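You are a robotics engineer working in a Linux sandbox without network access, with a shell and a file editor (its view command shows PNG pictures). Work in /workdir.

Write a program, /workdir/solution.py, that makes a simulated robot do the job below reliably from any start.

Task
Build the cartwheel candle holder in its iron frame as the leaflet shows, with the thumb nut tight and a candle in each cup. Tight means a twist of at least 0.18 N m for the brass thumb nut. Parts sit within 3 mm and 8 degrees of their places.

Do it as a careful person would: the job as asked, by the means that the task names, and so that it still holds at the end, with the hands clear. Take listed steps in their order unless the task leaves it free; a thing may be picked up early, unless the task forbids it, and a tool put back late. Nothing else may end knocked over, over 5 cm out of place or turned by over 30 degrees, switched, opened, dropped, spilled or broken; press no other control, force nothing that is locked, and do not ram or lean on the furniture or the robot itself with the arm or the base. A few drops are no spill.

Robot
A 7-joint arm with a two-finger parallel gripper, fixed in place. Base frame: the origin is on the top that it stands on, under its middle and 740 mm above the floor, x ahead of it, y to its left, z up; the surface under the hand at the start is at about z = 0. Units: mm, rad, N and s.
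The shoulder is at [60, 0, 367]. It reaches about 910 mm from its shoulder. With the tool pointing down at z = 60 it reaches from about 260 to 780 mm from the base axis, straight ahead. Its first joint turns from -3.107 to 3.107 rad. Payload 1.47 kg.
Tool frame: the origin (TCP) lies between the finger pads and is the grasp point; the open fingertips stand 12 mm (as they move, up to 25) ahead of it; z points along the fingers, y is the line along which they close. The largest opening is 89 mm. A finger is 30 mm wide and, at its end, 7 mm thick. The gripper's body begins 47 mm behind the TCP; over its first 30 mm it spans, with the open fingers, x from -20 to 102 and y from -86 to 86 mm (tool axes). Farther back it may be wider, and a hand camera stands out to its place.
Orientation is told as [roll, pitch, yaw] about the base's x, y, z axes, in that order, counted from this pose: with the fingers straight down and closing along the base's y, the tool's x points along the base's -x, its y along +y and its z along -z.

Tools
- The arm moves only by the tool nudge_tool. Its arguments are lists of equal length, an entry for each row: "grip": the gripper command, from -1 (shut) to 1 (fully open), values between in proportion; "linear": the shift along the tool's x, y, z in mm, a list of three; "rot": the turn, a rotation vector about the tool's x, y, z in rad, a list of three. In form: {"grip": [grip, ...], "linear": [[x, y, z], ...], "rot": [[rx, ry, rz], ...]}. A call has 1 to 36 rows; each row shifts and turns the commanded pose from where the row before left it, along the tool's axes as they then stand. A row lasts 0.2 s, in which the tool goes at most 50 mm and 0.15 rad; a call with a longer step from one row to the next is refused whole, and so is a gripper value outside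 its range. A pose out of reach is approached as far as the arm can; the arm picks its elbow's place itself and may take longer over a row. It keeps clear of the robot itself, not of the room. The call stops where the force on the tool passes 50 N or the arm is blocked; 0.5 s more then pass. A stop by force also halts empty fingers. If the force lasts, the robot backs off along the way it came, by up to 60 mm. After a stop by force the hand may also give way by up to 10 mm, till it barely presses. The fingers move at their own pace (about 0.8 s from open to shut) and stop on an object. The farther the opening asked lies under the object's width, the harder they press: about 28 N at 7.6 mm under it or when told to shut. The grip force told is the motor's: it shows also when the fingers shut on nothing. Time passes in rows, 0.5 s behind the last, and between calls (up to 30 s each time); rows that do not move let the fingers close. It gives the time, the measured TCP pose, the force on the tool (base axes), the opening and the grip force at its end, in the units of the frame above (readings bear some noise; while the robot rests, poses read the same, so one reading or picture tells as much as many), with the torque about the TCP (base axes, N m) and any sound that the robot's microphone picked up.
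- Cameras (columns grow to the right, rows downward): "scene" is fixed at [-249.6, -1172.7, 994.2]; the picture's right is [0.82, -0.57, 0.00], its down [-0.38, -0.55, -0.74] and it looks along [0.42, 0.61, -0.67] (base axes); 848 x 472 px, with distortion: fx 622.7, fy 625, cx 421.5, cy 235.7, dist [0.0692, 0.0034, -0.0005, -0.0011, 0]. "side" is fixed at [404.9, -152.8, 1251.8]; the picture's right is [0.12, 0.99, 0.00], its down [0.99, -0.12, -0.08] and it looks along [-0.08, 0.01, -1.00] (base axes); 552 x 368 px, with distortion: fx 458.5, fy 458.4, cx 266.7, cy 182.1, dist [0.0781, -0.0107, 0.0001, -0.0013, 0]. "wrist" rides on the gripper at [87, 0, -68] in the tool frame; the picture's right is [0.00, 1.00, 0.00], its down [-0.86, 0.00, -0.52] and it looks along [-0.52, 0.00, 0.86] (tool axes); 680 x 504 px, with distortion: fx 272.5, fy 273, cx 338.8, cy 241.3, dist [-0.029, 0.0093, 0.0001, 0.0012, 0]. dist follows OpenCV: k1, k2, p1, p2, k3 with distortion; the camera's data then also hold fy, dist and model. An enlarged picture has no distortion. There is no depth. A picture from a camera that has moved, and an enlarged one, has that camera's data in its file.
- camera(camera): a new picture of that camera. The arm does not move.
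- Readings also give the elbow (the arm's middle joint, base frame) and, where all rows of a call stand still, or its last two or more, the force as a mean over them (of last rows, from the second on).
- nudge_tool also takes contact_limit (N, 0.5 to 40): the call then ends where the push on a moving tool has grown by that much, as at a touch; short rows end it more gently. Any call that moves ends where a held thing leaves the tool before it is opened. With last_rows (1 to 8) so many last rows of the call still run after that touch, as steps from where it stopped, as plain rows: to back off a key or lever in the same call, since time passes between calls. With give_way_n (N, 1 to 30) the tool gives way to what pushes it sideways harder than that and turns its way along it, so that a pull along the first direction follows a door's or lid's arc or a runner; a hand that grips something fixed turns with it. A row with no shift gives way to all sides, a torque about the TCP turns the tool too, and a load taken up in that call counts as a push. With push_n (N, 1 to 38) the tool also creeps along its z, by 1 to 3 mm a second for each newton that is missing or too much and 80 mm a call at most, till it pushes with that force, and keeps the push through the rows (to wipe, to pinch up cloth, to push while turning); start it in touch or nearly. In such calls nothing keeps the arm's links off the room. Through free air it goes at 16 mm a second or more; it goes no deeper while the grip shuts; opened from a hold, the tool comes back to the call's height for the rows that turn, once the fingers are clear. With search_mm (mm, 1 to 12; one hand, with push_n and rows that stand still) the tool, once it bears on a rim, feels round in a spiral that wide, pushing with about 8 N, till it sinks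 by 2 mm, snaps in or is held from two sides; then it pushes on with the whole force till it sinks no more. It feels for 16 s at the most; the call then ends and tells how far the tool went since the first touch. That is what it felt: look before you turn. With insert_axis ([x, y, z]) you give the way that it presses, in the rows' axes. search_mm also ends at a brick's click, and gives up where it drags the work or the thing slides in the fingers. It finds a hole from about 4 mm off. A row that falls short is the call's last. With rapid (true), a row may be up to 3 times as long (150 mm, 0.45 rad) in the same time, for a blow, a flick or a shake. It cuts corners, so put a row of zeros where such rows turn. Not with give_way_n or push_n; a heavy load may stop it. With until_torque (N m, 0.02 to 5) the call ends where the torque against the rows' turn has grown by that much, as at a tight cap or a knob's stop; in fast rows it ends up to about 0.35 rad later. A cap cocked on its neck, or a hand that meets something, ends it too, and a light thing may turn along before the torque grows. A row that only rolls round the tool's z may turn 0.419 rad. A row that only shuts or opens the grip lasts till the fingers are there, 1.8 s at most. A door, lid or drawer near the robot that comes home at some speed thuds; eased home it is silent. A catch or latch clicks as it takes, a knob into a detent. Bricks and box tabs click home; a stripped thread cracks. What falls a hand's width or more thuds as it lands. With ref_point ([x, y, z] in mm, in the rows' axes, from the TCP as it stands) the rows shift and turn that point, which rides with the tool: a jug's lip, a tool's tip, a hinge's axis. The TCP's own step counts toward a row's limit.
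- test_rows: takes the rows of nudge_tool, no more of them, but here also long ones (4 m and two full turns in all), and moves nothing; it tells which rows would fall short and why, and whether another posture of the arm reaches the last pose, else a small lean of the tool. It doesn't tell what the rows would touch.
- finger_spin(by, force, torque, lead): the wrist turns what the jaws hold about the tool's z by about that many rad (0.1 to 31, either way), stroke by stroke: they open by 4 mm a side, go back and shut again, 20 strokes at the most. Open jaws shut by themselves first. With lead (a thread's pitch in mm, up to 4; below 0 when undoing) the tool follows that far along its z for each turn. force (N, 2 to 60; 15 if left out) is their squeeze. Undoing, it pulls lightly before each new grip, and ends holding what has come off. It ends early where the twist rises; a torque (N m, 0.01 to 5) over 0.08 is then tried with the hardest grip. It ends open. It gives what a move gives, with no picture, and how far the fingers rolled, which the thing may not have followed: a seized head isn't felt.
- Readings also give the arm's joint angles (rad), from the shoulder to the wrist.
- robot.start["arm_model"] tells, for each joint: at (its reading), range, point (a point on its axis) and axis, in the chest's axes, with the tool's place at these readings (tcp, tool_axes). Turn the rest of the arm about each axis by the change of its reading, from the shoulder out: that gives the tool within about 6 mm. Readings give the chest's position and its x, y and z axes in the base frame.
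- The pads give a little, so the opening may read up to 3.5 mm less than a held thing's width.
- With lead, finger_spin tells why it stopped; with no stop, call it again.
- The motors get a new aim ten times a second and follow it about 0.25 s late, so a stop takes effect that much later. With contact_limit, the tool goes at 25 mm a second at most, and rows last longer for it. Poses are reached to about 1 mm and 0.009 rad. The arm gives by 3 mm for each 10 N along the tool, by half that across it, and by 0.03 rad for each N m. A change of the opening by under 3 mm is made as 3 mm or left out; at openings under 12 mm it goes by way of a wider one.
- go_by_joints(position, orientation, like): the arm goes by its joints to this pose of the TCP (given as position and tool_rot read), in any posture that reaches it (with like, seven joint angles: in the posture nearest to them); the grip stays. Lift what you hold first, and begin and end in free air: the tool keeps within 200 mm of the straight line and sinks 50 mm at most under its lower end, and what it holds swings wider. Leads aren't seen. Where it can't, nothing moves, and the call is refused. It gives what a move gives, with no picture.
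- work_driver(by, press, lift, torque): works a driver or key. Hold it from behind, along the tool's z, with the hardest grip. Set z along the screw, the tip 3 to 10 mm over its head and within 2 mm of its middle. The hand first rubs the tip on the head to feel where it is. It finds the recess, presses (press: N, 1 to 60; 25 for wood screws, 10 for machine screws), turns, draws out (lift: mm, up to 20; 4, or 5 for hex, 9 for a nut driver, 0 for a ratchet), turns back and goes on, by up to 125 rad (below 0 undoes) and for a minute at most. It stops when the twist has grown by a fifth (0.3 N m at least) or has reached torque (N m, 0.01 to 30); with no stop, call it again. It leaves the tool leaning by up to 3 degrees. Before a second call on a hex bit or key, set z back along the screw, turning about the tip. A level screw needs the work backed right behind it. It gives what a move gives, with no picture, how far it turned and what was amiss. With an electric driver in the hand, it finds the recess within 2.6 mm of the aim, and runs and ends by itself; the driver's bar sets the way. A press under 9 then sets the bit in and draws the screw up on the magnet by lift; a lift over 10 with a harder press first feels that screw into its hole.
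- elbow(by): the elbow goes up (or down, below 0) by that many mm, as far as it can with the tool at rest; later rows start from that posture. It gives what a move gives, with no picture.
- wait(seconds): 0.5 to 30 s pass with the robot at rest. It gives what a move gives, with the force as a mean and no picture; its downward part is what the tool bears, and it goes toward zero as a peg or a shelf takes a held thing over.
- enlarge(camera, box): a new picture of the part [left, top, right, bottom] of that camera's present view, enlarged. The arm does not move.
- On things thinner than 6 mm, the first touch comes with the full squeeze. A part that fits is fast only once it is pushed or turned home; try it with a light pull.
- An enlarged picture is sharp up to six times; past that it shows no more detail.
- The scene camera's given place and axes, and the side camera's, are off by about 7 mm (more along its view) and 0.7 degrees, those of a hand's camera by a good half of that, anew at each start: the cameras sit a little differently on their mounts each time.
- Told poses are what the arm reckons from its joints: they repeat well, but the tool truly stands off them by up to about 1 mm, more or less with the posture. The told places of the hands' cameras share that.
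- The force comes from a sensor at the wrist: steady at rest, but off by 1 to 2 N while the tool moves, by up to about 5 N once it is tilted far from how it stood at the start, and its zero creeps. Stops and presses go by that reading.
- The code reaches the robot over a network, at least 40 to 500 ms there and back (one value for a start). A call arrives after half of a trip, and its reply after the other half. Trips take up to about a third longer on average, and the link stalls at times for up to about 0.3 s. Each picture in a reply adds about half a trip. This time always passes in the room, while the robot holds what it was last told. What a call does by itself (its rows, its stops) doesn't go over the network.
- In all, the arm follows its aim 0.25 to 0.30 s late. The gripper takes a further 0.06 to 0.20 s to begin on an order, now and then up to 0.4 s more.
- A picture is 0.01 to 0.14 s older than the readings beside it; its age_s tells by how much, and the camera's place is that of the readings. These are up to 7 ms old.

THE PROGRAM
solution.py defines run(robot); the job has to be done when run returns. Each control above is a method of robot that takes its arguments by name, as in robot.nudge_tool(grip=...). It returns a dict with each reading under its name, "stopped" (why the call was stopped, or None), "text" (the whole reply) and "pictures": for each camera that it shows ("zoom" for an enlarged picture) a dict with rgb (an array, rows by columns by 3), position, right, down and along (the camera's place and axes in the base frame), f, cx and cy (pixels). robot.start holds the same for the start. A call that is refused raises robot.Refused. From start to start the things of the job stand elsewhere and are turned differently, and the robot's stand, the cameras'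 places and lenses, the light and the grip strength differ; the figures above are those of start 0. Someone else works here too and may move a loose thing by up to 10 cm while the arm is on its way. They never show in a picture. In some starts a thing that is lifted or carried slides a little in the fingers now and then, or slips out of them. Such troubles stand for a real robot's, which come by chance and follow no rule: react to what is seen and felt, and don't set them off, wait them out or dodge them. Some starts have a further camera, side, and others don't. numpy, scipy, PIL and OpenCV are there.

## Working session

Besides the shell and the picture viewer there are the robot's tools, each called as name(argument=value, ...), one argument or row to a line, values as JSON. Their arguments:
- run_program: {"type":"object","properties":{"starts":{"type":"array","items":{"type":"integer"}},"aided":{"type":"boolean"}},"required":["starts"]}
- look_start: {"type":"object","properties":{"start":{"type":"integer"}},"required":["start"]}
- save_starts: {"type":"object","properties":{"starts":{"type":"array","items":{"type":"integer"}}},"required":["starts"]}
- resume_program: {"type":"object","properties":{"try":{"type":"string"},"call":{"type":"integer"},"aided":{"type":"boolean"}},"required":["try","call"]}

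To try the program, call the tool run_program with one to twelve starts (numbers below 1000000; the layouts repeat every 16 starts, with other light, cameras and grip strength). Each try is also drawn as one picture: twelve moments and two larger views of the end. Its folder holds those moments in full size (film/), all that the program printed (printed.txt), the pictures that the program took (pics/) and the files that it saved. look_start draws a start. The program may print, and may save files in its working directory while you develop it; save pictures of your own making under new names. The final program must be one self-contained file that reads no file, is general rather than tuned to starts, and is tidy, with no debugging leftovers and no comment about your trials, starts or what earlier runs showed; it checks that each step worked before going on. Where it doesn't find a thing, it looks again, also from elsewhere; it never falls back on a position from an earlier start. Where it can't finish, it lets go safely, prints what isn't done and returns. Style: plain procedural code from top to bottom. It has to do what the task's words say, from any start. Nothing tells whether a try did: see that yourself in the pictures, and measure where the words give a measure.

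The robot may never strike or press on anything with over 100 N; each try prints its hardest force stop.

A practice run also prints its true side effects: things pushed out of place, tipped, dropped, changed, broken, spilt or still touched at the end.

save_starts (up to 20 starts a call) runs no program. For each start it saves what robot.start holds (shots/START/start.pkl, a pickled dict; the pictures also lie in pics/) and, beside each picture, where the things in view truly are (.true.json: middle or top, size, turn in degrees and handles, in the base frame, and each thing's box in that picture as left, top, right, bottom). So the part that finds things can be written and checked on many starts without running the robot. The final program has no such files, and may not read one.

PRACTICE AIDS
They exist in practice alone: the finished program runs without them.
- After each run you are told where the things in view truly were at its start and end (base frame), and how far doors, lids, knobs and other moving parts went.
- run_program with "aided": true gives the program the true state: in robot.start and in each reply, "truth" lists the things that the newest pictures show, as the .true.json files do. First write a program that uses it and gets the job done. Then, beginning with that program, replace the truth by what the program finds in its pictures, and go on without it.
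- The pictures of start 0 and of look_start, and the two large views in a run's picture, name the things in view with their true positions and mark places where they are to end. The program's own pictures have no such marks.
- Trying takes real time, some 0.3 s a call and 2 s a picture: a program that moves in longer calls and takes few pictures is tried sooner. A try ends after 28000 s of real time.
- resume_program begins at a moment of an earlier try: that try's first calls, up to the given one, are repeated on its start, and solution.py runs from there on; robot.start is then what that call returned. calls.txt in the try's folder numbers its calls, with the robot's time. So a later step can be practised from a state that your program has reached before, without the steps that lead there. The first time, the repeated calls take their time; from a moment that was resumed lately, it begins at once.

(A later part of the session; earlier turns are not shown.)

```bash
cd /workdir; ls; ls dev dev/src tmp | head -150; wc -l dev/src/*.py
```

```text
dev
pics
runs
shots
solution.py
start0
tmp
dev:
base.py
build.py
cal0.pkl
cals.pkl
debug.py
ed.py
exp_survey.py
kin.py
last.sh
lg.sh
lib.py
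m2.py
m3.py
m4.py
m_frame.py
meas.py
mont.py
nodebug.py
refine.py
resume.py
show.py
src
src_024
sum.sh

dev/src:
a_head.py
b0_shapes.py
b1_hand.py
b_arm.py
c_cam.py
d_find.py
e_plan.py
f_work.py

tmp:
a.txt
b.txt
b1.py
b2.py
e1.py
e2.py
leaf.png
m.png
m1.png
m2.png
m3.png
o1
o2
s13.png
s17.png
s18.png
s19.png
s20.png
s22.png
s23.png
s24.png
s25.png
s26.png
s28.png
s30.png
s31.png
sc0.png
sc1.png
sc2.png
sc3.png
t1.py
t10.py
t11.py
t2.py
t3.py
t4.py
t5.py
t6.py
t7.py
t8.py
t9.py
things13.pkl
things17.pkl
things18.pkl
things19.pkl
things20.pkl
things22.pkl
things23.pkl
things24.pkl
things25.pkl
things26.pkl
things28.pkl
things30.pkl
things31.pkl
upto.py
w.png
x_resume.py
x_shapes.py
   78 dev/src/a_head.py
  193 dev/src/b0_shapes.py
   25 dev/src/b1_hand.py
  114 dev/src/b_arm.py
  205 dev/src/c_cam.py
  224 dev/src/d_find.py
  276 dev/src/e_plan.py
  483 dev/src/f_work.py
 1598 total
```

```bash
cd /workdir; cat dev/src/a_head.py dev/src/b0_shapes.py dev/src/b1_hand.py dev/src/b_arm.py
```

```text
import heapq
from functools import lru_cache
from itertools import product
from types import SimpleNamespace as Record

import cv2
import numpy as np
from scipy.spatial import cKDTree, distance
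from scipy.spatial.transform import Rotation

PI = np.pi
X, Y, Z = np.eye(3)
DOWN = np.diag([-1.0, 1.0, -1.0, 1.0])      # fingers straight down, closing along the base's y

S = Record()                                # everything known about the robot and the table


class Trouble(Exception):
    """A step did not work."""


# ---------------------------------------------------------------- poses (4 x 4 matrices, mm)

def shift(x=0.0, y=0.0, z=0.0):
    T = np.eye(4)
    T[:3, 3] = x, y, z
    return T


def turn(vector):
    T = np.eye(4)
    T[:3, :3] = cv2.Rodrigues(np.array(vector, float))[0]
    return T


def flat(x, y, z, yaw):
    return shift(x, y, z) @ turn(yaw * Z)


def inverse(T):
    return np.linalg.inv(T)


def apply(T, points):
    return points @ T[:3, :3].T + T[:3, 3]


def rotvec(T):
    return Rotation.from_matrix(T[:3, :3]).as_rotvec()


def norm(v):
    return np.linalg.norm(v, axis=-1)


def unit(v):
    return v / np.maximum(norm(v), 1e-9)[..., None]


def wrap(angle, period=2 * PI):
    return (angle + period / 2) % period - period / 2


def heading(T):
    return np.arctan2(T[1, 0], T[0, 0])


def halfway(A, B):
    return shift(*(B - A)[:3, 3] / 2) @ A @ turn(rotvec(inverse(A) @ B) / 2)


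def between(A, B, step, angle):
    """Poses on the straight way from A to B, without A."""
    way, spin = B[:3, 3] - A[:3, 3], rotvec(inverse(A) @ B)
    n = int(max(1, np.ceil(norm(way) / step), np.ceil(norm(spin) / angle)))
    return [shift(*way * k / n) @ A @ turn(spin * k / n) for k in range(1, n + 1)]


# ---------------------------------------------------------------- solids

def arc(radius, first=0.0, last=None, n=32):
    """Points on an arc (degrees), or on a whole circle."""
    angles = np.linspace(first, first + 360 if last is None else last, n, endpoint=last is not None)
    return radius * np.c_[np.cos(np.radians(angles)), np.sin(np.radians(angles))]


def level(outline, z):
    return np.c_[np.array(outline, float), np.full(len(outline), z)]


def loft(*rings):
    """The faces of the solid through these anticlockwise rings."""
    faces = [] if np.allclose(rings[0], rings[-1]) else [rings[0][::-1], rings[-1]]
    for a, b in zip(rings, rings[1:]):
        faces += list(np.stack([a, np.roll(a, -1, 0), np.roll(b, -1, 0), b], 1))
    return faces


def prism(outline, bottom, top):
    return loft(level(outline, bottom), level(outline, top))


def box(x0, x1, y0, y1, z0, z1):
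    return prism([(x0, y0), (x1, y0), (x1, y1), (x0, y1)], z0, z1)


def lathe(profile, n=32):
    return loft(*[level(arc(radius, n=n), z) for radius, z in profile])


def moved(T, faces):
    return [apply(T, face) for face in faces]


def solid(material, faces, marks=(), spacing=2.5):
    """A shape with its faces, points along its edges and a cloud of points on it. Marks are loops seen on a face."""
    normals = unit(np.array([np.cross(face, np.roll(face, -1, 0)).sum(0) for face in faces]))
    sides = {}
    for face, normal in zip(faces, normals):
        for a, b in zip(face, np.roll(face, -1, 0)):
            sides.setdefault(frozenset([tuple(a.round(3)), tuple(b.round(3))]), []).append((a, b, normal))
    edges = [(*s[0], s[1][2], s[0][2] @ s[1][2] < 0.85) for s in sides.values() if len(s) == 2]
    for mark in marks:
        normal = unit(np.cross(mark, np.roll(mark, -1, 0)).sum(0))
        edges += [(a, b, normal, normal, True) for a, b in zip(mark, np.roll(mark, -1, 0))]
    a, b, left, right, sharp = map(np.array, zip(*edges))
    counts = np.ceil(norm(b - a) / spacing).astype(int)
    edge = np.repeat(np.arange(len(a)), counts)
    points = a[edge] + (b - a)[edge] * np.concatenate([(np.arange(n) + 0.5) / n for n in counts])[:, None]
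    cloud = [points, *faces]
    for p, q, r, s in (face for face in faces if len(face) == 4):
        u, v = np.meshgrid(*[np.linspace(0, 1, 2 + int(norm(side) / spacing / 2)) for side in (q - p, s - p)])
        cloud.append(p + np.c_[u.ravel(), v.ravel(), (u * v).ravel()] @ [q - p, s - p, p - q + r - s])
    cloud = np.vstack(cloud)
    cloud = cloud[np.unique((cloud / spacing).round(), axis=0, return_index=True)[1]]
    middle = (cloud.min(0) + cloud.max(0)) / 2
    return Record(material=material, normals=normals, starts=np.cumsum([0] + [len(face) for face in faces[:-1]]),
                  tails=np.vstack(faces), heads=np.vstack([np.roll(face, -1, 0) for face in faces]),
                  points=points, along=unit(b - a)[edge], left=left[edge], right=right[edge], sharp=sharp[edge],
                  weight=(norm(b - a) / counts / spacing)[edge], cloud=cloud, middle=middle,
                  radius=norm(cloud - middle).max())


def behind(shape, pose, eye, points):
    """Which of the points the shape hides from the eye."""
    eye, rays = apply(inverse(pose), eye), (points - eye) @ pose[:3, :3]
    nearest = np.clip(rays @ (shape.middle - eye) / norm(rays) ** 2, 0, 1)
    hidden = norm(eye + rays * nearest[:, None] - shape.middle) < shape.radius
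    if hidden.any():
        rays, tails, heads = rays[hidden], shape.tails - eye, shape.heads - eye
        across = np.cross(rays, [0.31, 0.83, 0.46])
        above = across @ heads.T > 0
        crossing = ((across @ tails.T > 0) != above) & ((rays @ np.cross(tails, heads).T > 0) == above)
        slope = rays @ shape.normals.T
        depth = (tails[shape.starts] * shape.normals).sum(1) / np.minimum(slope, -1e-9)
        hidden[hidden] = (np.logical_xor.reduceat(crossing, shape.starts, 1) & (slope < 0) & (depth > 0)
                          & (depth < 1 - 0.6 / norm(rays)[:, None])).any(1)
    return hidden


# ---------------------------------------------------------------- the kit

SHEET = turn(PI / 6 * Y) @ turn(-PI / 2 * Z) @ turn(PI / 2 * X)       # the leaflet's page leans back by 30 degrees


def frame_shape():
    faces = lathe([(120, 10), (144.5, 10), (144.5, 25), (141.6, 25), (141.5, 13), (120, 13), (120, 10)], 72)
    faces += prism(arc(27), 10, 13)
    faces += loft(*[level(arc(radius, 30, n=6), z) for radius, z in ((9.24, 13), (9.24, 29.5), (4.9, 37))])
    faces += lathe([(4, 37), (4, 62.3), (3.2, 63.5)], 16)
    roof = [(-4.1, 13), (4.1, 13), (4.1, 29.5), (1.1, 35.3), (-1.1, 35.3), (-4.1, 29.5)]
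    divider = moved(turn(PI / 2 * Z) @ turn(PI / 2 * X), prism(roof, 114, 141.5))
    for angle in (60, 180, 300):
        faces += moved(turn(np.radians(angle) * Z), box(25, 120, -9, 9, 10, 12.9) + divider)
    return solid("iron", faces, spacing=4)


def rim_shape():
    """Its origin is the wheel's middle, level with its underside."""
    def ends(radius):
        return 60 - np.degrees(np.arcsin(4.35 / radius))
    outer, side = arc(140, -ends(140), ends(140), 25), np.degrees(np.arcsin(6.35 / 112))
    inner = [arc(112, ends(112), 30 + side, 6), arc(112, 30 - side, side - 30, 12), arc(112, -30 - side, -ends(112), 6)]
    notch = [apply(turn(angle * Z), level([(126, 6.35), (126, -6.35)], 0))[:, :2] for angle in (PI / 6, -PI / 6)]
    faces = prism(np.vstack([outer, *inner]), 0, 13)
    faces += prism(np.vstack([outer, inner[0], notch[0], inner[1], notch[1], inner[2]]), 13, 26)
    return solid("wood", faces, [level(arc(4.4, n=16) + (126, 0), 26)])


def hub_shape():
    side = np.degrees(np.arcsin(6.35 / 28))
    lobes = [arc(28, angle + side, angle + 60 - side, 5) for angle in range(0, 360, 60)]
    slots = [apply(turn(k * PI / 3 * Z), level([(15, -6.35), (15, 6.35)], 0))[:, :2] for k in range(6)]
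    faces = prism(np.vstack(lobes), 0, 13) + prism(np.vstack([np.vstack(pair) for pair in zip(slots, lobes)]), 13, 26)
    return solid("wood", faces, [level(arc(9.6, n=6), 26)])


def spoke_shape():
    """It lies along x, with its origin in its middle."""
    def section(half, chamfer, z):
        h, c = half, half - chamfer
        return level([(h, -c), (h, c), (c, h), (-c, h), (-h, c), (-h, -c), (-c, -h), (c, -h)], z)
    half = [(7.5, 3, 41), (6, 1.2, 41), (6, 1.2, 53.8), (4.8, 0.5, 55)]
    rings = [section(h, c, -z) for h, c, z in half[::-1]] + [section(h, c, z) for h, c, z in half]
    return solid("wood", moved(turn(PI / 2 * Y), loft(*rings)))


def washer_shape():
    return solid("iron", lathe([(28, 0), (28, 3), (11, 3), (11, 13), (4.5, 13), (4.5, 0.5)], 48))


def nut_shape():
    return solid("brass", lathe([(9, 0), (9, 6), (14, 6), (14, 16), (10.7, 20.1), (5.5, 21.6), (0.5, 22)], 40))


def cup_shape():
    return solid("brass", lathe([(3, 0), (4, 1), (4, 12), (18, 12), (23.9, 15.3), (24.1, 16), (12.9, 13.5), (12.9, 34.3),
                                 (14.7, 36), (12.3, 36), (11.45, 32.5), (11.45, 16)], 40))


def candle_shape():
    return solid("wax", lathe([(10.9, 0), (10.9, 85), (9.05, 94), (1.2, 102), (0.7, 102.1), (0.7, 106.6)]))


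def block_shape():
    """Its two rows of holes run along y."""
    return solid("pine", box(-62.5, 62.5, -110, 110, 0, 20), spacing=4)


@lru_cache(None)
def leaflet_shape(whole=True):
    """It faces -x, with its origin under the middle of its lower edge. The whole has a foot and struts behind the page."""
    panels = [(x, x + 100.5, y, y + 87.5) for x in (-201, -100.5, 0, 100.5) for y in (99, 186.5)]
    marks = [box(*panel, -1, 0)[1] for panel in panels + [(-201, 0, 11, 99), (0, 201, 11, 99)]]
    page, back = moved(SHEET, box(-210, 210, 3, 305, -3, 0)), box(6, 160, -210, 210, 0, 3)
    for y in (-125, 129):
        back += moved(shift(y=y) @ turn(PI / 2 * X), prism([(8, 3.1), (158, 3.1), (150, 250)], 0, 4))
    return solid("table", page + back if whole else page, moved(SHEET, marks), spacing=5)


def stand_shape():
    """The robot's own foot, plate, first link and mast."""
    faces = lathe([(125, 0), (125, 70)], 24) + box(-138, 138, -130, 217, 70, 100)
    faces += moved(shift(60), lathe([(63, 100), (55, 330)], 16)) + moved(shift(-100, 168), lathe([(32, 100), (32, 900)], 12))
    return solid("iron", faces, spacing=5)


def read_kit():
    """Each kind of thing: how many there are, the turn after which it looks the same, and the ways it may rest."""
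    def kind(shape, count, period, *rests):
        poses = [shift(*-apply(turn(tilt * Y), shape.middle)[:2], z) @ turn(tilt * Y) for tilt, z in rests or [(0, 0)]]
        return Record(shape=shape, count=count, period=np.radians(period), rests=poses)
    S.kinds = dict(frame=kind(frame_shape(), 1, 120), block=kind(block_shape(), 1, 180), rim=kind(rim_shape(), 3, 360),
                   hub=kind(hub_shape(), 1, 60), spoke=kind(spoke_shape(), 6, 180, (0, 7.5)),
                   candle=kind(candle_shape(), 3, 0, (0, 0), (PI / 2, 11)), nut=kind(nut_shape(), 1, 0),
                   cup=kind(cup_shape(), 3, 0, (0, 0), (0.68, 1.9)), washer=kind(washer_shape(), 1, 0))
    S.things = [Record(kind="stand", shape=stand_shape(), pose=np.eye(4), seat=None)]


def make_thing(kind, pose):
    return Record(kind=kind, shape=S.kinds[kind].shape, pose=pose, seat=None, score=0.0, share=0.0, tumbled=False)


def forget(thing):
    S.things = [other for other in S.things if other is not thing]


def things_of(kind):
    return [thing for thing in S.things if thing.kind == kind]


# ---------------------------------------------------------------- the hand

def fingertip(gap):
    """How far the fingertips stand ahead of the TCP."""
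    return float(np.interp(gap, [0, 13, 27, 40, 54, 71, 89], [24.6, 25.1, 25.2, 24.2, 22.2, 18.5, 12.3]))


def hand_boxes(gap):
    """Boxes (x0, x1, y0, y1, z0, z1) in the tool frame that hold the hand; the first four are the fingers."""
    tip, pad = fingertip(gap), gap / 2
    link, link_z = (np.interp(gap, [0, 27, 40, 62, 89], v) for v in ([52, 65, 70, 78, 86], [-38, -44, -48, -55, -68]))
    side = [(-15.5, 15.5, pad, pad + 7.5, tip - 9, tip), (-15.5, 15.5, pad, pad + 14.5, tip - 42, tip - 9),
            (-16, 16, min(pad, 10), pad + 18, -60, tip - 42), (-9, 9, 10, (pad + 18 + link) / 2 + 4, -80, (tip - 42 + link_z) / 2),
            (-9, 9, 0, link + 2, -105, link_z)]
    both = [(x0, x1, *sorted((s * y0, s * y1)), z0, z1) for x0, x1, y0, y1, z0, z1 in side for s in (1, -1)]
    return np.array(both + [(-26, 31, -52, 52, -100, -47), (-39, 39, -56, 56, -185, -100), (-45, 45, -45, 45, -300, -185),
                            (-58, -26, -19, 19, -122, -79), (72, 111, -24, 24, -104, -63), (31, 90, -12, 12, -130, -88)])


@lru_cache(None)
def hand_shape(gap):
    """What of the hand can hide things from its camera."""
    return solid("iron", [face for b in hand_boxes(gap)[:11] for face in box(*(b + [-2, 2, -1, 1, -2, 2]))], spacing=50)


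# ---------------------------------------------------------------- the arm's kinematics

def read_arm_model():
    model, chest = S.robot.start["arm_model"], np.array(S.robot.start["chest position"])
    tool = shift(*(chest + model["tcp"]))
    tool[:3, :3] = Rotation.from_matrix(np.array(model["tool_axes"]).T).as_matrix()
    S.arm = Record(at=np.array(model["at"]), points=chest + model["point"], tool=tool,
                   axes=unit(np.array(model["axis"])), limits=np.array(model["range"]) + [0.1, -0.1])
    S.arm.limits[3, 0] = 0.68               # the elbow is never quite straight
    S.shoulder = S.arm.points[0]


def forward(q):
    """The tool's pose at the joint angles q, and each joint's place and axis."""
    T, points, axes = np.eye(4), [], []
    for point, axis, angle in zip(S.arm.points, S.arm.axes, q - S.arm.at):
        points.append(apply(T, point))
        axes.append(T[:3, :3] @ axis)
        step = turn(axis * angle)
        step[:3, 3] = point - step[:3, :3] @ point
        T = T @ step
    return T @ S.arm.tool, np.array(points), np.array(axes)


def posture(T, q=None, swing=0.0):
    """Joint angles for the tool pose T, near q or else with the elbow up and swung aside; None if out of reach."""
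    low, high = S.arm.limits.T
    wrist = apply(T, -247 * Z) - S.shoulder
    if norm(wrist) > 722:
        return None
    if q is None:
        q = np.array([np.arctan2(wrist[1], wrist[0]) - 0.7 * swing, 0.1, swing, 1.7, 0, 1.3, 0])
        q[6] = heading(inverse(forward(q)[0]) @ T)
    q = np.clip(q, low, high)
    for _ in range(40):
        now, points, axes = forward(q)
        error = np.r_[(T - now)[:3, 3] / 300, rotvec(T @ inverse(now))]
        if norm(error) < 2e-4:
            return q
        J = np.c_[np.cross(axes, now[:3, 3] - points) / 300, axes].T
        ease = np.array([1, 1, 0.05, 1, 1, 1, 1])
        for _ in range(2):
            step = ease * (J.T @ np.linalg.solve(J * ease @ J.T + 1e-4 * np.eye(6), error))
            ease = ease * ((q + step > low) & (q + step < high) | (q > low) & (q < high))
        q = np.clip(q + step * min(1, 0.4 / np.abs(step).max(initial=1e-9)), low, high)
    return None


# ---------------------------------------------------------------- the robot's controls

def note(reply):
    """Keeps the readings of a reply."""
    S.tool = shift(*reply["position"])
    S.tool[:3, :3] = Rotation.from_euler("xyz", reply["tool_rot"]).as_matrix() @ DOWN[:3, :3]
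    S.joints = np.array(reply["joint angles"])
    S.gap, S.twist = reply["finger_gap"], reply["moment"][2]
    S.force = np.array(reply["ft_force"])  #dbg
    debug_reply(reply)  #dbg
    return reply


def rows_for(poses):
    steps = [inverse(A) @ B for A, B in zip([S.aim] + poses, poses)]
    return dict(grip=[float(np.clip(S.opening / 44.4 - 1, -1, 1))] * len(steps),
                linear=[step[:3, 3].tolist() for step in steps],
                rot=[rotvec(step).tolist() for step in steps])


def arrived(goal, slack):
    return norm((S.tool - goal)[:3, 3]) < slack and norm(rotvec(inverse(goal) @ S.tool)) < slack / 100


def follow(poses, **options):
    """Moves the tool through the poses, a row each. Returns why it stopped short, or None.

    The rows are relative, so the pose that the arm is thought to aim at is drawn towards the readings."""
    for first in range(0, len(poses), 36):
        some = poses[first:first + 36]
        stopped = note(S.robot.nudge_tool(**rows_for(some), **options))["stopped"]
        S.aim = S.tool if stopped else some[-1]
        if stopped:
            return stopped
    if arrived(S.aim, 8):
        S.aim = halfway(S.aim, S.tool)
    return None


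def move(T, step=40.0, **options):
    return follow(between(S.aim, T, step, 0.14), **options)


def roll(angle, **options):
    """Turns the tool about its own axis."""
    steps = np.linspace(0, angle, 2 + int(abs(angle) / 0.4))[1:]
    return follow([S.aim @ turn(step * Z) for step in steps], **options)


def set_opening(opening):
    S.opening = opening
    follow([S.aim])


def straighten(azimuth):
    """Takes the arm, which is high above the table, by its joints to its usual posture with the elbow up."""
    T = high_pose(azimuth)
    angles = Rotation.from_matrix((T @ DOWN)[:3, :3]).as_euler("xyz")
    try:
        reply = S.robot.go_by_joints(position=T[:3, 3].tolist(), orientation=angles.tolist(), like=posture(T).tolist())
    except S.robot.Refused:
        return
    S.aim = S.tool if note(reply)["stopped"] else T
    follow([S.aim])
```

```bash
cd /workdir; cat dev/src/c_cam.py dev/src/d_find.py
```

```text
# ---------------------------------------------------------------- the wrist camera

def read_camera_model():
    picture = S.robot.start["pictures"]["wrist"]
    camera = shift(*picture["position"])
    camera[:3, :3] = Rotation.from_matrix(np.array([picture[axis] for axis in ("right", "down", "along")]).T).as_matrix()
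    S.mount = inverse(S.tool) @ camera
    S.told_mount = S.mount  #dbg
    S.lens = Record(size=np.array(picture["rgb"].shape[1::-1]), f=picture["f"],
                    centre=np.array([picture["cx"], picture["cy"]]))


def make_view(rgb, f, centre, tool, gap):
    tones = cv2.GaussianBlur(np.sqrt(rgb.astype(np.float32) / 255), (0, 0), 0.8)
    return Record(rgb=rgb, tones=tones, f=f, centre=np.array(centre), tool=tool, gap=gap)


def photograph(points, margin):
    """An enlarged picture from the wrist camera that shows the points and this many mm around them."""
    seen = apply(inverse(S.tool @ S.mount), np.atleast_2d(points))
    depth = np.maximum(seen[:, 2:], 40)
    low = (S.lens.centre + S.lens.f * (seen[:, :2] - margin) / depth).min(0).clip(0, S.lens.size)
    high = (S.lens.centre + S.lens.f * (seen[:, :2] + margin) / depth).max(0).clip(0, S.lens.size)
    half = max(0.2, ((high - low) / S.lens.size).max()) * S.lens.size / 2
    middle = np.clip((low + high) / 2, half, S.lens.size - half)
    window = np.rint(np.r_[middle - half, middle + half]).astype(int).tolist()
    picture = S.robot.enlarge(camera="wrist", box=window)["pictures"]["zoom"]
    view = make_view(np.array(picture["rgb"]), picture["f"], (picture["cx"], picture["cy"]), S.tool, S.gap)
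    debug_view(view)  #dbg
    return view


def project(view, points):
    """Pixels and depths of points in the base frame."""
    seen = apply(inverse(view.tool @ S.mount), points)
    return view.centre + view.f * seen[..., :2] / np.maximum(seen[..., 2:], 1), seen[..., 2]


def in_picture(view, pixels, margin=3):
    return ((pixels > margin) & (pixels < np.array(view.rgb.shape[1::-1]) - 1 - margin)).all(-1)


def sample(image, pixels):
    return cv2.remap(image, pixels.astype(np.float32), None, cv2.INTER_LINEAR, borderMode=cv2.BORDER_REPLICATE)


def pose_to_see(point, reach, yaw, slant=0.0):
    """The tool pose that has the point in the clear upper half of the picture, seen at this slant from above."""
    camera = flat(*point, yaw - PI / 2) @ turn((PI - slant) * X) @ shift(z=-reach) @ turn(-0.28 * X)
    return camera @ inverse(S.mount)


def ramp(value, none, full):
    return np.clip((value - none) / (full - none), 0, 1)


def likeness(material, tones):
    """How much (0 to 1) these colours look like the material."""
    red, green, blue = np.moveaxis(np.log((tones ** 2 + 0.012) / S.white), -1, 0)
    warm, yellow = red - blue, 2 * green - red - blue
    if material == "iron":
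        return ramp(warm, 0.45, 0.3) * ramp(red, -0.7, -1.1)
    if material == "table":
        return ramp(np.abs(warm), 0.35, 0.2) * ramp(red, -0.9, -0.5) * ramp(yellow, 0.3, 0.15)
    if material == "pine":
        return ramp(warm, 0.2, 0.32) * ramp(warm, 0.68, 0.55) * ramp(red, -0.8, -0.4)
    golden = ramp(yellow / np.maximum(warm, 0.4), 0.17, 0.3)
    return ramp(warm, 0.42, 0.62) * dict(wood=1 - golden, brass=golden, wax=golden * ramp(warm, 1.6, 1.25))[material]


def silhouette(shape, corners, size, used=None):
    """The pixels that the shape covers when the corners of its faces lie at these pixels."""
    mask = np.zeros(size, np.uint8)
    corners, ends = np.rint(np.clip(corners, -1e4, 1e4) * 8).astype(np.int32), np.r_[shape.starts[1:], len(corners)]
    for start, end in np.c_[shape.starts, ends][slice(None) if used is None else used].tolist():
        cv2.fillPoly(mask, [corners[start:end]], 1, shift=3)
    return mask


# ---------------------------------------------------------------- fitting shapes to the edges in pictures

def in_sight(view, points, things):
    """Which points lie in the picture, hidden neither by the things nor by the hand."""
    pixels, depth = project(view, points)
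    seen, eye = in_picture(view, pixels) & (depth > 20), (view.tool @ S.mount)[:3, 3]
    for thing in [Record(shape=hand_shape(round(view.gap)), pose=view.tool), *things]:
        seen[seen] = ~behind(thing.shape, thing.pose, eye, points[seen])
    return seen


def visible_edges(thing, view, others):
    """Points on the thing's edges that this view should show, with their directions and weights."""
    shape = thing.shape
    rays = (inverse(thing.pose) @ view.tool @ S.mount)[:3, 3] - shape.points
    left, right = (rays * shape.left).sum(1) > 0, (rays * shape.right).sum(1) > 0
    points = apply(thing.pose, shape.points)
    index = np.flatnonzero(((left != right) | left & shape.sharp) & in_picture(view, project(view, points)[0]))
    index = index[::1 + len(index) // 900]
    index = index[in_sight(view, points[index], [*others, thing])]
    return points[index], shape.along[index] @ thing.pose[:3, :3].T, shape.weight[index], (left != right)[index]


def edge_profiles(thing, view, others, about, reach):
    """The contrast across each visible edge point, and how the point moves with the thing and with the camera."""
    points, along, weights, turning = visible_edges(thing, view, others)
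    if len(points) < 8:
        return None
    camera = view.tool @ S.mount
    pixels, depth = project(view, points)
    tangent = unit(project(view, points + 0.1 * along)[0] - pixels)
    normal = tangent @ [[0, 1], [-1, 0]]
    scale = view.f / np.median(depth)
    half = int(2 * max(2.5, reach * scale)) + 1
    line = pixels[:, None] + normal[:, None] * np.arange(-half - 6, half + 7)[:, None] / 2
    tones = sum(sample(view.tones, line + k * tangent[:, None]) for k in (-2, 0, 2)) / 3
    mask = silhouette(thing.shape, project(view, apply(thing.pose, thing.shape.tails))[0], view.rgb.shape[:2])
    before, after = sample(mask, pixels[:, None] + normal[:, None] * [[-3], [3]]).T.astype(int)
    outline = turning * (before - after)
    like = cv2.blur(likeness(thing.shape.material, tones), (5, 1))
    gain = np.clip(0.5 + 0.7 * outline[:, None] * (like[:, 2:-10] - like[:, 10:-2]), 0, 1)
    push = np.c_[normal, -(normal * (pixels - view.centre)).sum(1) / view.f] * (view.f / depth)[:, None]
    local = push @ camera[:3, :3].T @ about[:3, :3]
    rates = np.c_[local, np.cross(apply(inverse(about), points), local),
                  -push, -np.cross(apply(inverse(camera), points), push)]
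    return Record(contrast=norm(tones[:, 7:-5] - tones[:, 5:-7]), gain=gain, rates=rates, scale=scale, half=half,
                  weights=weights * np.where(outline, 1, 0.5 * before * after), outline=outline != 0)


def nearest_edges(found):
    """How far (pixels) the picture's edge lies from each edge point, and how clear it is."""
    contrast, rows = found.contrast, np.arange(len(found.contrast))
    peaks = (contrast[:, 1:-1] >= contrast[:, 2:]) & (contrast[:, 1:-1] > contrast[:, :-2])
    offsets = np.arange(1 - found.half, found.half)
    best = (peaks * np.sqrt(contrast * found.gain ** 2)[:, 1:-1] * np.exp(-(offsets / found.half) ** 2)).argmax(1)
    a, b, c = (contrast[rows, best + k] for k in range(3))
    fraction = np.clip((a - c) / np.minimum(2 * (a - 2 * b + c), -1e-9), -0.5, 0.5)
    clear = (b * found.gain[rows, best + 1]) ** 2
    return (offsets[best] + fraction) / 2, peaks[rows, best] * clear / (clear + 0.012 ** 2)


def twist(step):
    return shift(*step[:3]) @ turn(step[3:])


def fit(thing, views, spread, about=None, others=None, riders=(), mount_spread=np.zeros(6)):
    """Moves the thing's pose onto the edges in the views and returns the share of its edges that are seen there.

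    spread tells how far it may be off along and about the axes of the pose `about` (by default the base's axes
    at its middle), mount_spread the same for the camera on its mount. The riders move with the thing."""
    about = shift(*centre_of(thing)) if about is None else about
    group = [(one, one.pose, [other for other in (S.things if others is None else others) if other is not one])
             for one in (thing, *riders)]
    spread, state, mount = np.r_[spread, mount_spread], np.zeros(12), S.mount
    doubt = 2.5 * max(spread[:3].max(), spread[3:6].max() * thing.shape.radius / 2, spread[6:9].max())
    share = 0.0
    for stage, reach in enumerate((doubt, min(doubt / 2, 2), min(doubt / 4, 1), 0.5, 0.4)):
        founds = [edge_profiles(one, view, rest, about @ twist(state[:6]), reach) for one, _, rest in group for view in views]
        founds = [found for found in founds if found]
        if not founds:
            return 0.0
        if stage == 0:
            state = best_guess(founds, spread)
        else:
            offsets, clear = np.hstack([nearest_edges(found) for found in founds])
            rates = np.vstack([found.rates for found in founds]) * spread
            outline = np.concatenate([found.outline for found in founds])
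            weights = np.concatenate([found.weights for found in founds]) * np.where(outline, 1, stage / 4) + 1e-9
            noise = np.concatenate([np.full(len(f.weights), np.hypot(0.4, f.scale * reach / 4)) for f in founds])
            prior, step = state / np.maximum(spread, 1e-12), np.zeros(12)
            for _ in range(6):
                misfit = (offsets - rates @ step) / noise
                w = weights * clear / (1 + misfit ** 2) / noise ** 2 * min(1, 60 * len(founds) / weights.sum())
                step = np.linalg.solve(rates.T * w @ rates + np.eye(12), rates.T * w @ offsets - prior)
            state = state + step * spread
            share = np.average(clear * (np.abs(misfit) < 2), weights=weights * (0.3 + outline))
        for one, first, _ in group:
            one.pose = about @ twist(state[:6]) @ inverse(about) @ first
        S.mount = mount @ twist(state[6:])
    return share


def best_guess(founds, spread):
    """Among many guesses, the step that brings most edge points onto contrast."""
    draws = np.random.default_rng(0).normal(size=(1200, 12))
    guesses = np.zeros((1, 12))
    for width in (1.1, 0.4, 0.15):
        guesses = np.vstack([guesses, np.repeat(guesses, 1200 // len(guesses), 0) + width * draws * (spread > 0)])
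        merit = 0
        for found in founds:
            some = slice(None, None, 1 + len(found.weights) // 250)
            contrast = (found.gain * found.contrast / (found.contrast + 0.05))[some]
            blur = max(0.5, width * found.half / 12)
            contrast = np.pad(cv2.GaussianBlur(contrast, (0, 1), blur), ((0, 0), (1, 1)))
            cells = np.rint(2 * (guesses * spread) @ found.rates[some].T).astype(int) + found.half + 1
            cells = np.clip(cells, 0, contrast.shape[1] - 1)
            merit += contrast[np.arange(len(contrast)), cells] @ found.weights[some] * some.step
        merit = merit * (1 - 0.004 * (guesses ** 2).sum(1))
        guesses = guesses[np.argsort(-merit)[:30]]
    return guesses[0] * spread


def centre_of(thing):
    return apply(thing.pose, thing.shape.middle)


# ---------------------------------------------------------------- finding things

def read_white(views):
    """The table's colour: the commonest bright grey."""
    colours = np.vstack([view.tones[::8, ::8].reshape(-1, 3) for view in views]) ** 2
    S.white = np.median(colours[(colours.min(1) > 0.35) & (colours.min(1) > 0.8 * colours.max(1))], 0)


def covered(view, things):
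    """The pixels of the view that show the hand or one of the things."""
    mask = np.zeros(view.rgb.shape[:2], np.uint8)
    for thing in [Record(shape=hand_shape(round(view.gap)), pose=view.tool), *things]:
        pixels, depth = project(view, apply(thing.pose, thing.shape.tails))
        if in_picture(view, pixels, -300).any():
            mask |= silhouette(thing.shape, pixels, mask.shape, np.minimum.reduceat(depth, thing.shape.starts) > 5)
    return mask


def blind(view, thing):
    """The pixels that tell nothing of the thing: they show the robot, the leaflet's page or something of its colour."""
    material = thing.shape.material
    alike = ("brass", "wax") if material in ("brass", "wax") else (material,)
    mask = covered(view, [other for other in S.things if other is not thing and other.shape.material in alike])
    if material == "iron":
        mask = mask > covered(view, [other for other in S.things if other.seat and other.shape.material == "wood"])
    pages = [Record(shape=leaflet_shape(False), pose=leaflet.pose) for leaflet in things_of("leaflet")]
    return mask | covered(view, [other for other in things_of("stand") + things_of("candle") if other is not thing] + pages) > 0


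def plan_view(views, images, cells, z):
    """The images laid out on the level z, each cell mostly from the view that sees it most steeply."""
    points = np.dstack([cells, np.full(cells.shape[:2], z)]).astype(np.float32)
    total, weights = 0, 1e-12
    for view, image in zip(views, images):
        pixels = project(view, points)[0]
        steep = unit((view.tool @ S.mount)[:3, 3] - points)[..., 2]
        values = sample(image, pixels)
        weight = in_picture(view, pixels, 0) * np.isfinite(values) * steep ** 16
        total, weights = total + weight * np.nan_to_num(values), weights + weight
    return (total / weights).astype(np.float32)


def grid(middle, half, cell):
    steps = np.arange(-half, half + 1, cell)
    return np.stack(np.meshgrid(middle[0] + steps, middle[1] + steps), -1)


def find_leaflet(views):
    """The leaflet is where dark drawings and blank paper lie at the right places and heights."""
    rows = {48: ([-100, 100], [-175, -25, 25, 175]), 125: ([-150, -50, 50, 150], [-230, 230]), 170: ([], [-150, -50, 50, 150]),
            225: ([-150, -50, 50, 150], []), 288: ([-170, -110, -50, 50, 110, 170], [])}
    cells, inks = grid(S.shoulder, 900, 6), []
    for view in views:
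        red = cv2.resize(view.tones[..., 0], None, fx=0.5, fy=0.5, interpolation=cv2.INTER_AREA)
        ink = np.minimum(cv2.morphologyEx(red, cv2.MORPH_BLACKHAT, np.ones((17, 17))), 0.2)
        inks.append(cv2.resize(cv2.GaussianBlur(ink, (0, 0), 5), view.rgb.shape[1::-1]))
    layers = {up: plan_view(views, inks, cells, apply(SHEET, up * Y)[2]) for up in rows}
    guesses = []
    for yaw in np.arange(-PI, PI, 0.04):
        score = 0
        for up, (dark, blank) in rows.items():
            for side in dark + blank:
                offset = np.rint(apply(turn(yaw * Z) @ SHEET, np.array([side, up, 0]))[1::-1] / -6).astype(int)
                score = score + np.roll(np.minimum(layers[up], 0.08), offset, (0, 1)) * (1 if side in dark else -1)
        guesses.append((score.max(), yaw, np.unravel_index(score.argmax(), score.shape)))
    _, yaw, cell = max(guesses)
    leaflet = Record(kind="leaflet", shape=leaflet_shape(), pose=flat(*cells[cell], 0, yaw), seat=None)
    fit(leaflet, views, [8, 8, 0, 0, 0, 0.04])
    leaflet.score = fit(leaflet, views, [2, 2, 0, 0, 0, 0.01])
    return leaflet


def yaws_for(kind, rest, step):
    """The turns to try for a thing that rests this way."""
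    period = kind.period if rest[2, 2] > 0.99 else 2 * PI
    return np.linspace(0, period, max(1, int(period * kind.shape.radius / step)), endpoint=False)


def candidates(name, views, masks, middle, half, cell=3.0):
    """Poses, the best first, at which the kind's outline is filled with its colour and has little of it around."""
    kind, cells = S.kinds[name], grid(middle, half, cell)
    images = [np.where(mask, np.nan, likeness(kind.shape.material, view.tones)).astype(np.float32)
              for view, mask in zip(views, masks)]
    grounds = [np.maximum(covered(view, S.things), likeness("table", view.tones)).astype(np.float32) for view in views]
    z = min(15, kind.shape.middle[2] + kind.rests[0][2, 3])
    colour = plan_view(views, images, cells, z)
    clutter = np.maximum(colour, 0.7 - plan_view(views, grounds, cells, z))
    size = int(kind.shape.radius / cell) + 7
    best, poses, which = np.zeros_like(colour), [], np.zeros(colour.shape, int)
    for rest in kind.rests:
        for yaw in yaws_for(kind, rest, 9):
            poses.append(turn(yaw * Z) @ rest)
            inside = silhouette(kind.shape, apply(poses[-1], kind.shape.tails)[:, :2] / cell + size, (2 * size + 1,) * 2)
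            around = cv2.dilate(inside, np.ones((9, 9))) - cv2.dilate(inside, np.ones((3, 3)))
            score = cv2.filter2D(colour, -1, inside / inside.sum()) - cv2.filter2D(clutter, -1, around / around.sum())
            which[score > best], best = len(poses) - 1, np.maximum(best, score)
    peaks = np.argwhere((best == cv2.dilate(best, np.ones((9, 9)))) & (best > 0.3))
    peaks = sorted(map(tuple, peaks), key=lambda peak: -best[peak])
    return [shift(*cells[peak]) @ poses[which[peak]] for peak in peaks[:kind.count + 5]]


def best_views(thing, views, count=3):
    """The views that show most of the thing."""
    points = apply(thing.pose, thing.shape.cloud[::1 + len(thing.shape.cloud) // 60])
    others = [other for other in S.things if other is not thing and other.kind != "block"]
    seen = [in_sight(view, points, others).mean() * np.clip(unit((view.tool @ S.mount)[:3, 3] - points[0])[2], 0.6, 1)
            for view in views]
    return [views[i] for i in np.argsort(seen)[::-1][:count] if seen[i] > max(0.2, 0.6 * max(seen))]


def presence(thing, views):
    """How well (0 to 1) the thing's outline in the views is filled with its colour, with none of it around."""
    sums = np.full(5, 1e-9)
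    for view in views:
        pixels, depth = project(view, apply(thing.pose, thing.shape.tails))
        if depth.min() < 20 or not in_picture(view, pixels).any():
            continue
        width = 2 * int(6 * view.f / depth.mean()) + 1
        inside = silhouette(thing.shape, pixels, view.rgb.shape[:2])
        around = cv2.dilate(inside, np.ones((width, width))) > inside
        clear = ~blind(view, thing)
        filled, spilled = (likeness(thing.shape.material, view.tones[clear & (mask > 0)]) for mask in (inside, around))
        sums += filled.sum(), len(filled), spilled.sum(), len(spilled), inside.sum()
    return sums[0] / max(sums[1], 0.6 * sums[4]) * (1 - sums[2] / sums[3]) ** (1 if thing.kind == "frame" else 2)


def refit(thing, views, doubt):
    """Slides and turns a resting thing onto its picture; returns how sure it is that it is there."""
    kind = S.kinds[thing.kind]
    spin = 0 if thing.pose[2, 2] > 0.99 and not kind.period else doubt * min(0.05, 1.5 / kind.shape.radius)
    if thing.kind == "rim" and doubt > 2:
        fit(thing, views, [doubt, doubt, 0, 0, 0, spin])
        fit(thing, views, [0, 0, 0, 0, 0, doubt / 25], about=thing.pose)
    thing.share = fit(thing, views, [doubt, doubt, 0, 0, 0, spin])
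    if thing.kind == "cup":
        thing.share = fit(thing, views, [1.5, 1.5, 0.5, 0, 0, spin / 3])
    thing.score = thing.share ** 0.25 * presence(thing, views)
    return thing.score


def settle(name, pose, views):
    """The thing of this kind that fits the views best near the pose, in any of the ways that it may rest."""
    kind, poses = S.kinds[name], [pose]
    views = best_views(make_thing(name, pose), views)
    x, y, _ = apply(pose, kind.shape.middle)
    if name == "hub":
        poses += [pose @ turn(angle * Z) for angle in (-PI / 9, PI / 9)]
    if name == "cup" and pose[2, 3] < 5:
        poses = [flat(x, y, 0, yaw) @ rest for rest in kind.rests for yaw in yaws_for(kind, rest, 20)]
    tries = [make_thing(name, pose) for pose in poses]
    for thing in tries:
        if refit(thing, views, 4) < 0.2:
            break
    return max(tries, key=lambda thing: thing.score * thing.share)


def block_seats(name):
    """Where the block holds candles and cups."""
    z = dict(candle=5, cup=10.5).get(name)
    return [block.pose @ shift(x, y, z) for block in things_of("block") for x in (-35, 35) for y in (-80, 0, 80) if z]


def find(name, views, middle, half):
    """Adds the things of this kind that the views show and that are not known yet."""
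    def wanted():
        return len(things_of(name)) < S.kinds[name].count

    def accept(poses):
        for thing in sorted((settle(name, pose, views) for pose in poses), key=lambda thing: -thing.score):
            debug_find(thing)  #dbg
            if wanted() and min(thing.score, presence(thing, best_views(thing, views))) > (0.25 if name == "frame" else 0.5):
                S.things.append(thing)
    if wanted():
        accept(block_seats(name))
    if wanted():
        known = [thing for thing in S.things if thing.kind != "block"]
        accept(candidates(name, views, [covered(view, known) for view in views], middle, half))


def attitudes(name, step):
    """Turns, about this far apart, that a thing of this kind may have when it lies anyhow."""
    if name in ("rim", "spoke"):
        tilts = np.arange(0, 0.8, step) if name == "spoke" else [0]
        return [turn(yaw * Z) @ turn(tilt * Y) for tilt in tilts for yaw in np.arange(0, 2 * PI, step / 2)]
    return [turn(yaw * Z) @ turn(tilt * Y) for tilt in np.linspace(0, PI, 1 + round(PI / step))
            for yaw in np.linspace(0, 2 * PI, 1 + int(2 * PI * np.sin(tilt) / step), endpoint=False)]


def match_outlines(name, views, spot, half, step):
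    """Poses near the spot, in any attitude and the best first, whose outlines in the views hold most of the colour."""
    shape = S.kinds[name].shape
    cells, heights = grid(spot, half, half / 16).reshape(-1, 2), np.arange(max(5, spot[2] - half), spot[2] + half, half / 16)
    places, layers, matches = np.stack([level(cells, z) for z in heights]), [], []
    for view in views:
        middle, depth = project(view, spot)
        zoom = min(1, 30 / shape.radius * depth / view.f)
        colour = np.where(blind(view, make_thing(name, None)), 0, likeness(shape.material, view.tones) - 0.4)
        colour = cv2.resize(colour.astype(np.float32), None, fx=zoom, fy=zoom, interpolation=cv2.INTER_AREA)
        layers.append((view, colour, middle, zoom, (project(view, places)[0] + 0.5) * zoom - 0.5))
    for attitude in attitudes(name, step):
        pose, filled = attitude @ shift(*-shape.middle), 0
        corners = apply(pose, shape.tails)
        for view, colour, middle, zoom, pixels in layers:
            inside = silhouette(shape, (project(view, spot + corners)[0] - middle) * zoom + 35, (71, 71))
            filled += sample(cv2.filter2D(colour, -1, inside.astype(np.float32), borderType=cv2.BORDER_CONSTANT), pixels)
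        filled[heights + corners[:, 2].min() < -3] = -np.inf
        matches.append((filled.max(), shift(*places[np.unravel_index(filled.argmax(), filled.shape)]) @ pose))
    return [pose for _, pose in sorted(matches, key=lambda match: -match[0])]


def make_out(name, views, spot):
    """The thing of this kind, lying anyhow near the spot, that fits the views best."""
    kind = S.kinds[name]
    spot = apply(match_outlines(name, views, spot * [1, 1, 0] + 40 * Z, 50, 0.5)[0], kind.shape.middle)
    spins = dict(hub=[0 * Z, 0.35 * Z, -0.35 * Z], spoke=[0 * X, 0.5 * X, -0.5 * X]).get(name, [0 * Z])
    tries = [make_thing(name, pose @ turn(spin))
             for pose in match_outlines(name, views, spot, 16, 0.26)[:9 // len(spins)] for spin in spins]
    for thing in tries:
        for doubt in (3, 1.5, 0.8):
            thing.share = fit(thing, views, [doubt] * 3 + [min(doubt / 20, 2 * doubt / kind.shape.radius)] * 3)
        thing.score, thing.tumbled = thing.share ** 0.25 * presence(thing, views), True
    return max(tries, key=lambda thing: thing.score * thing.share)
```

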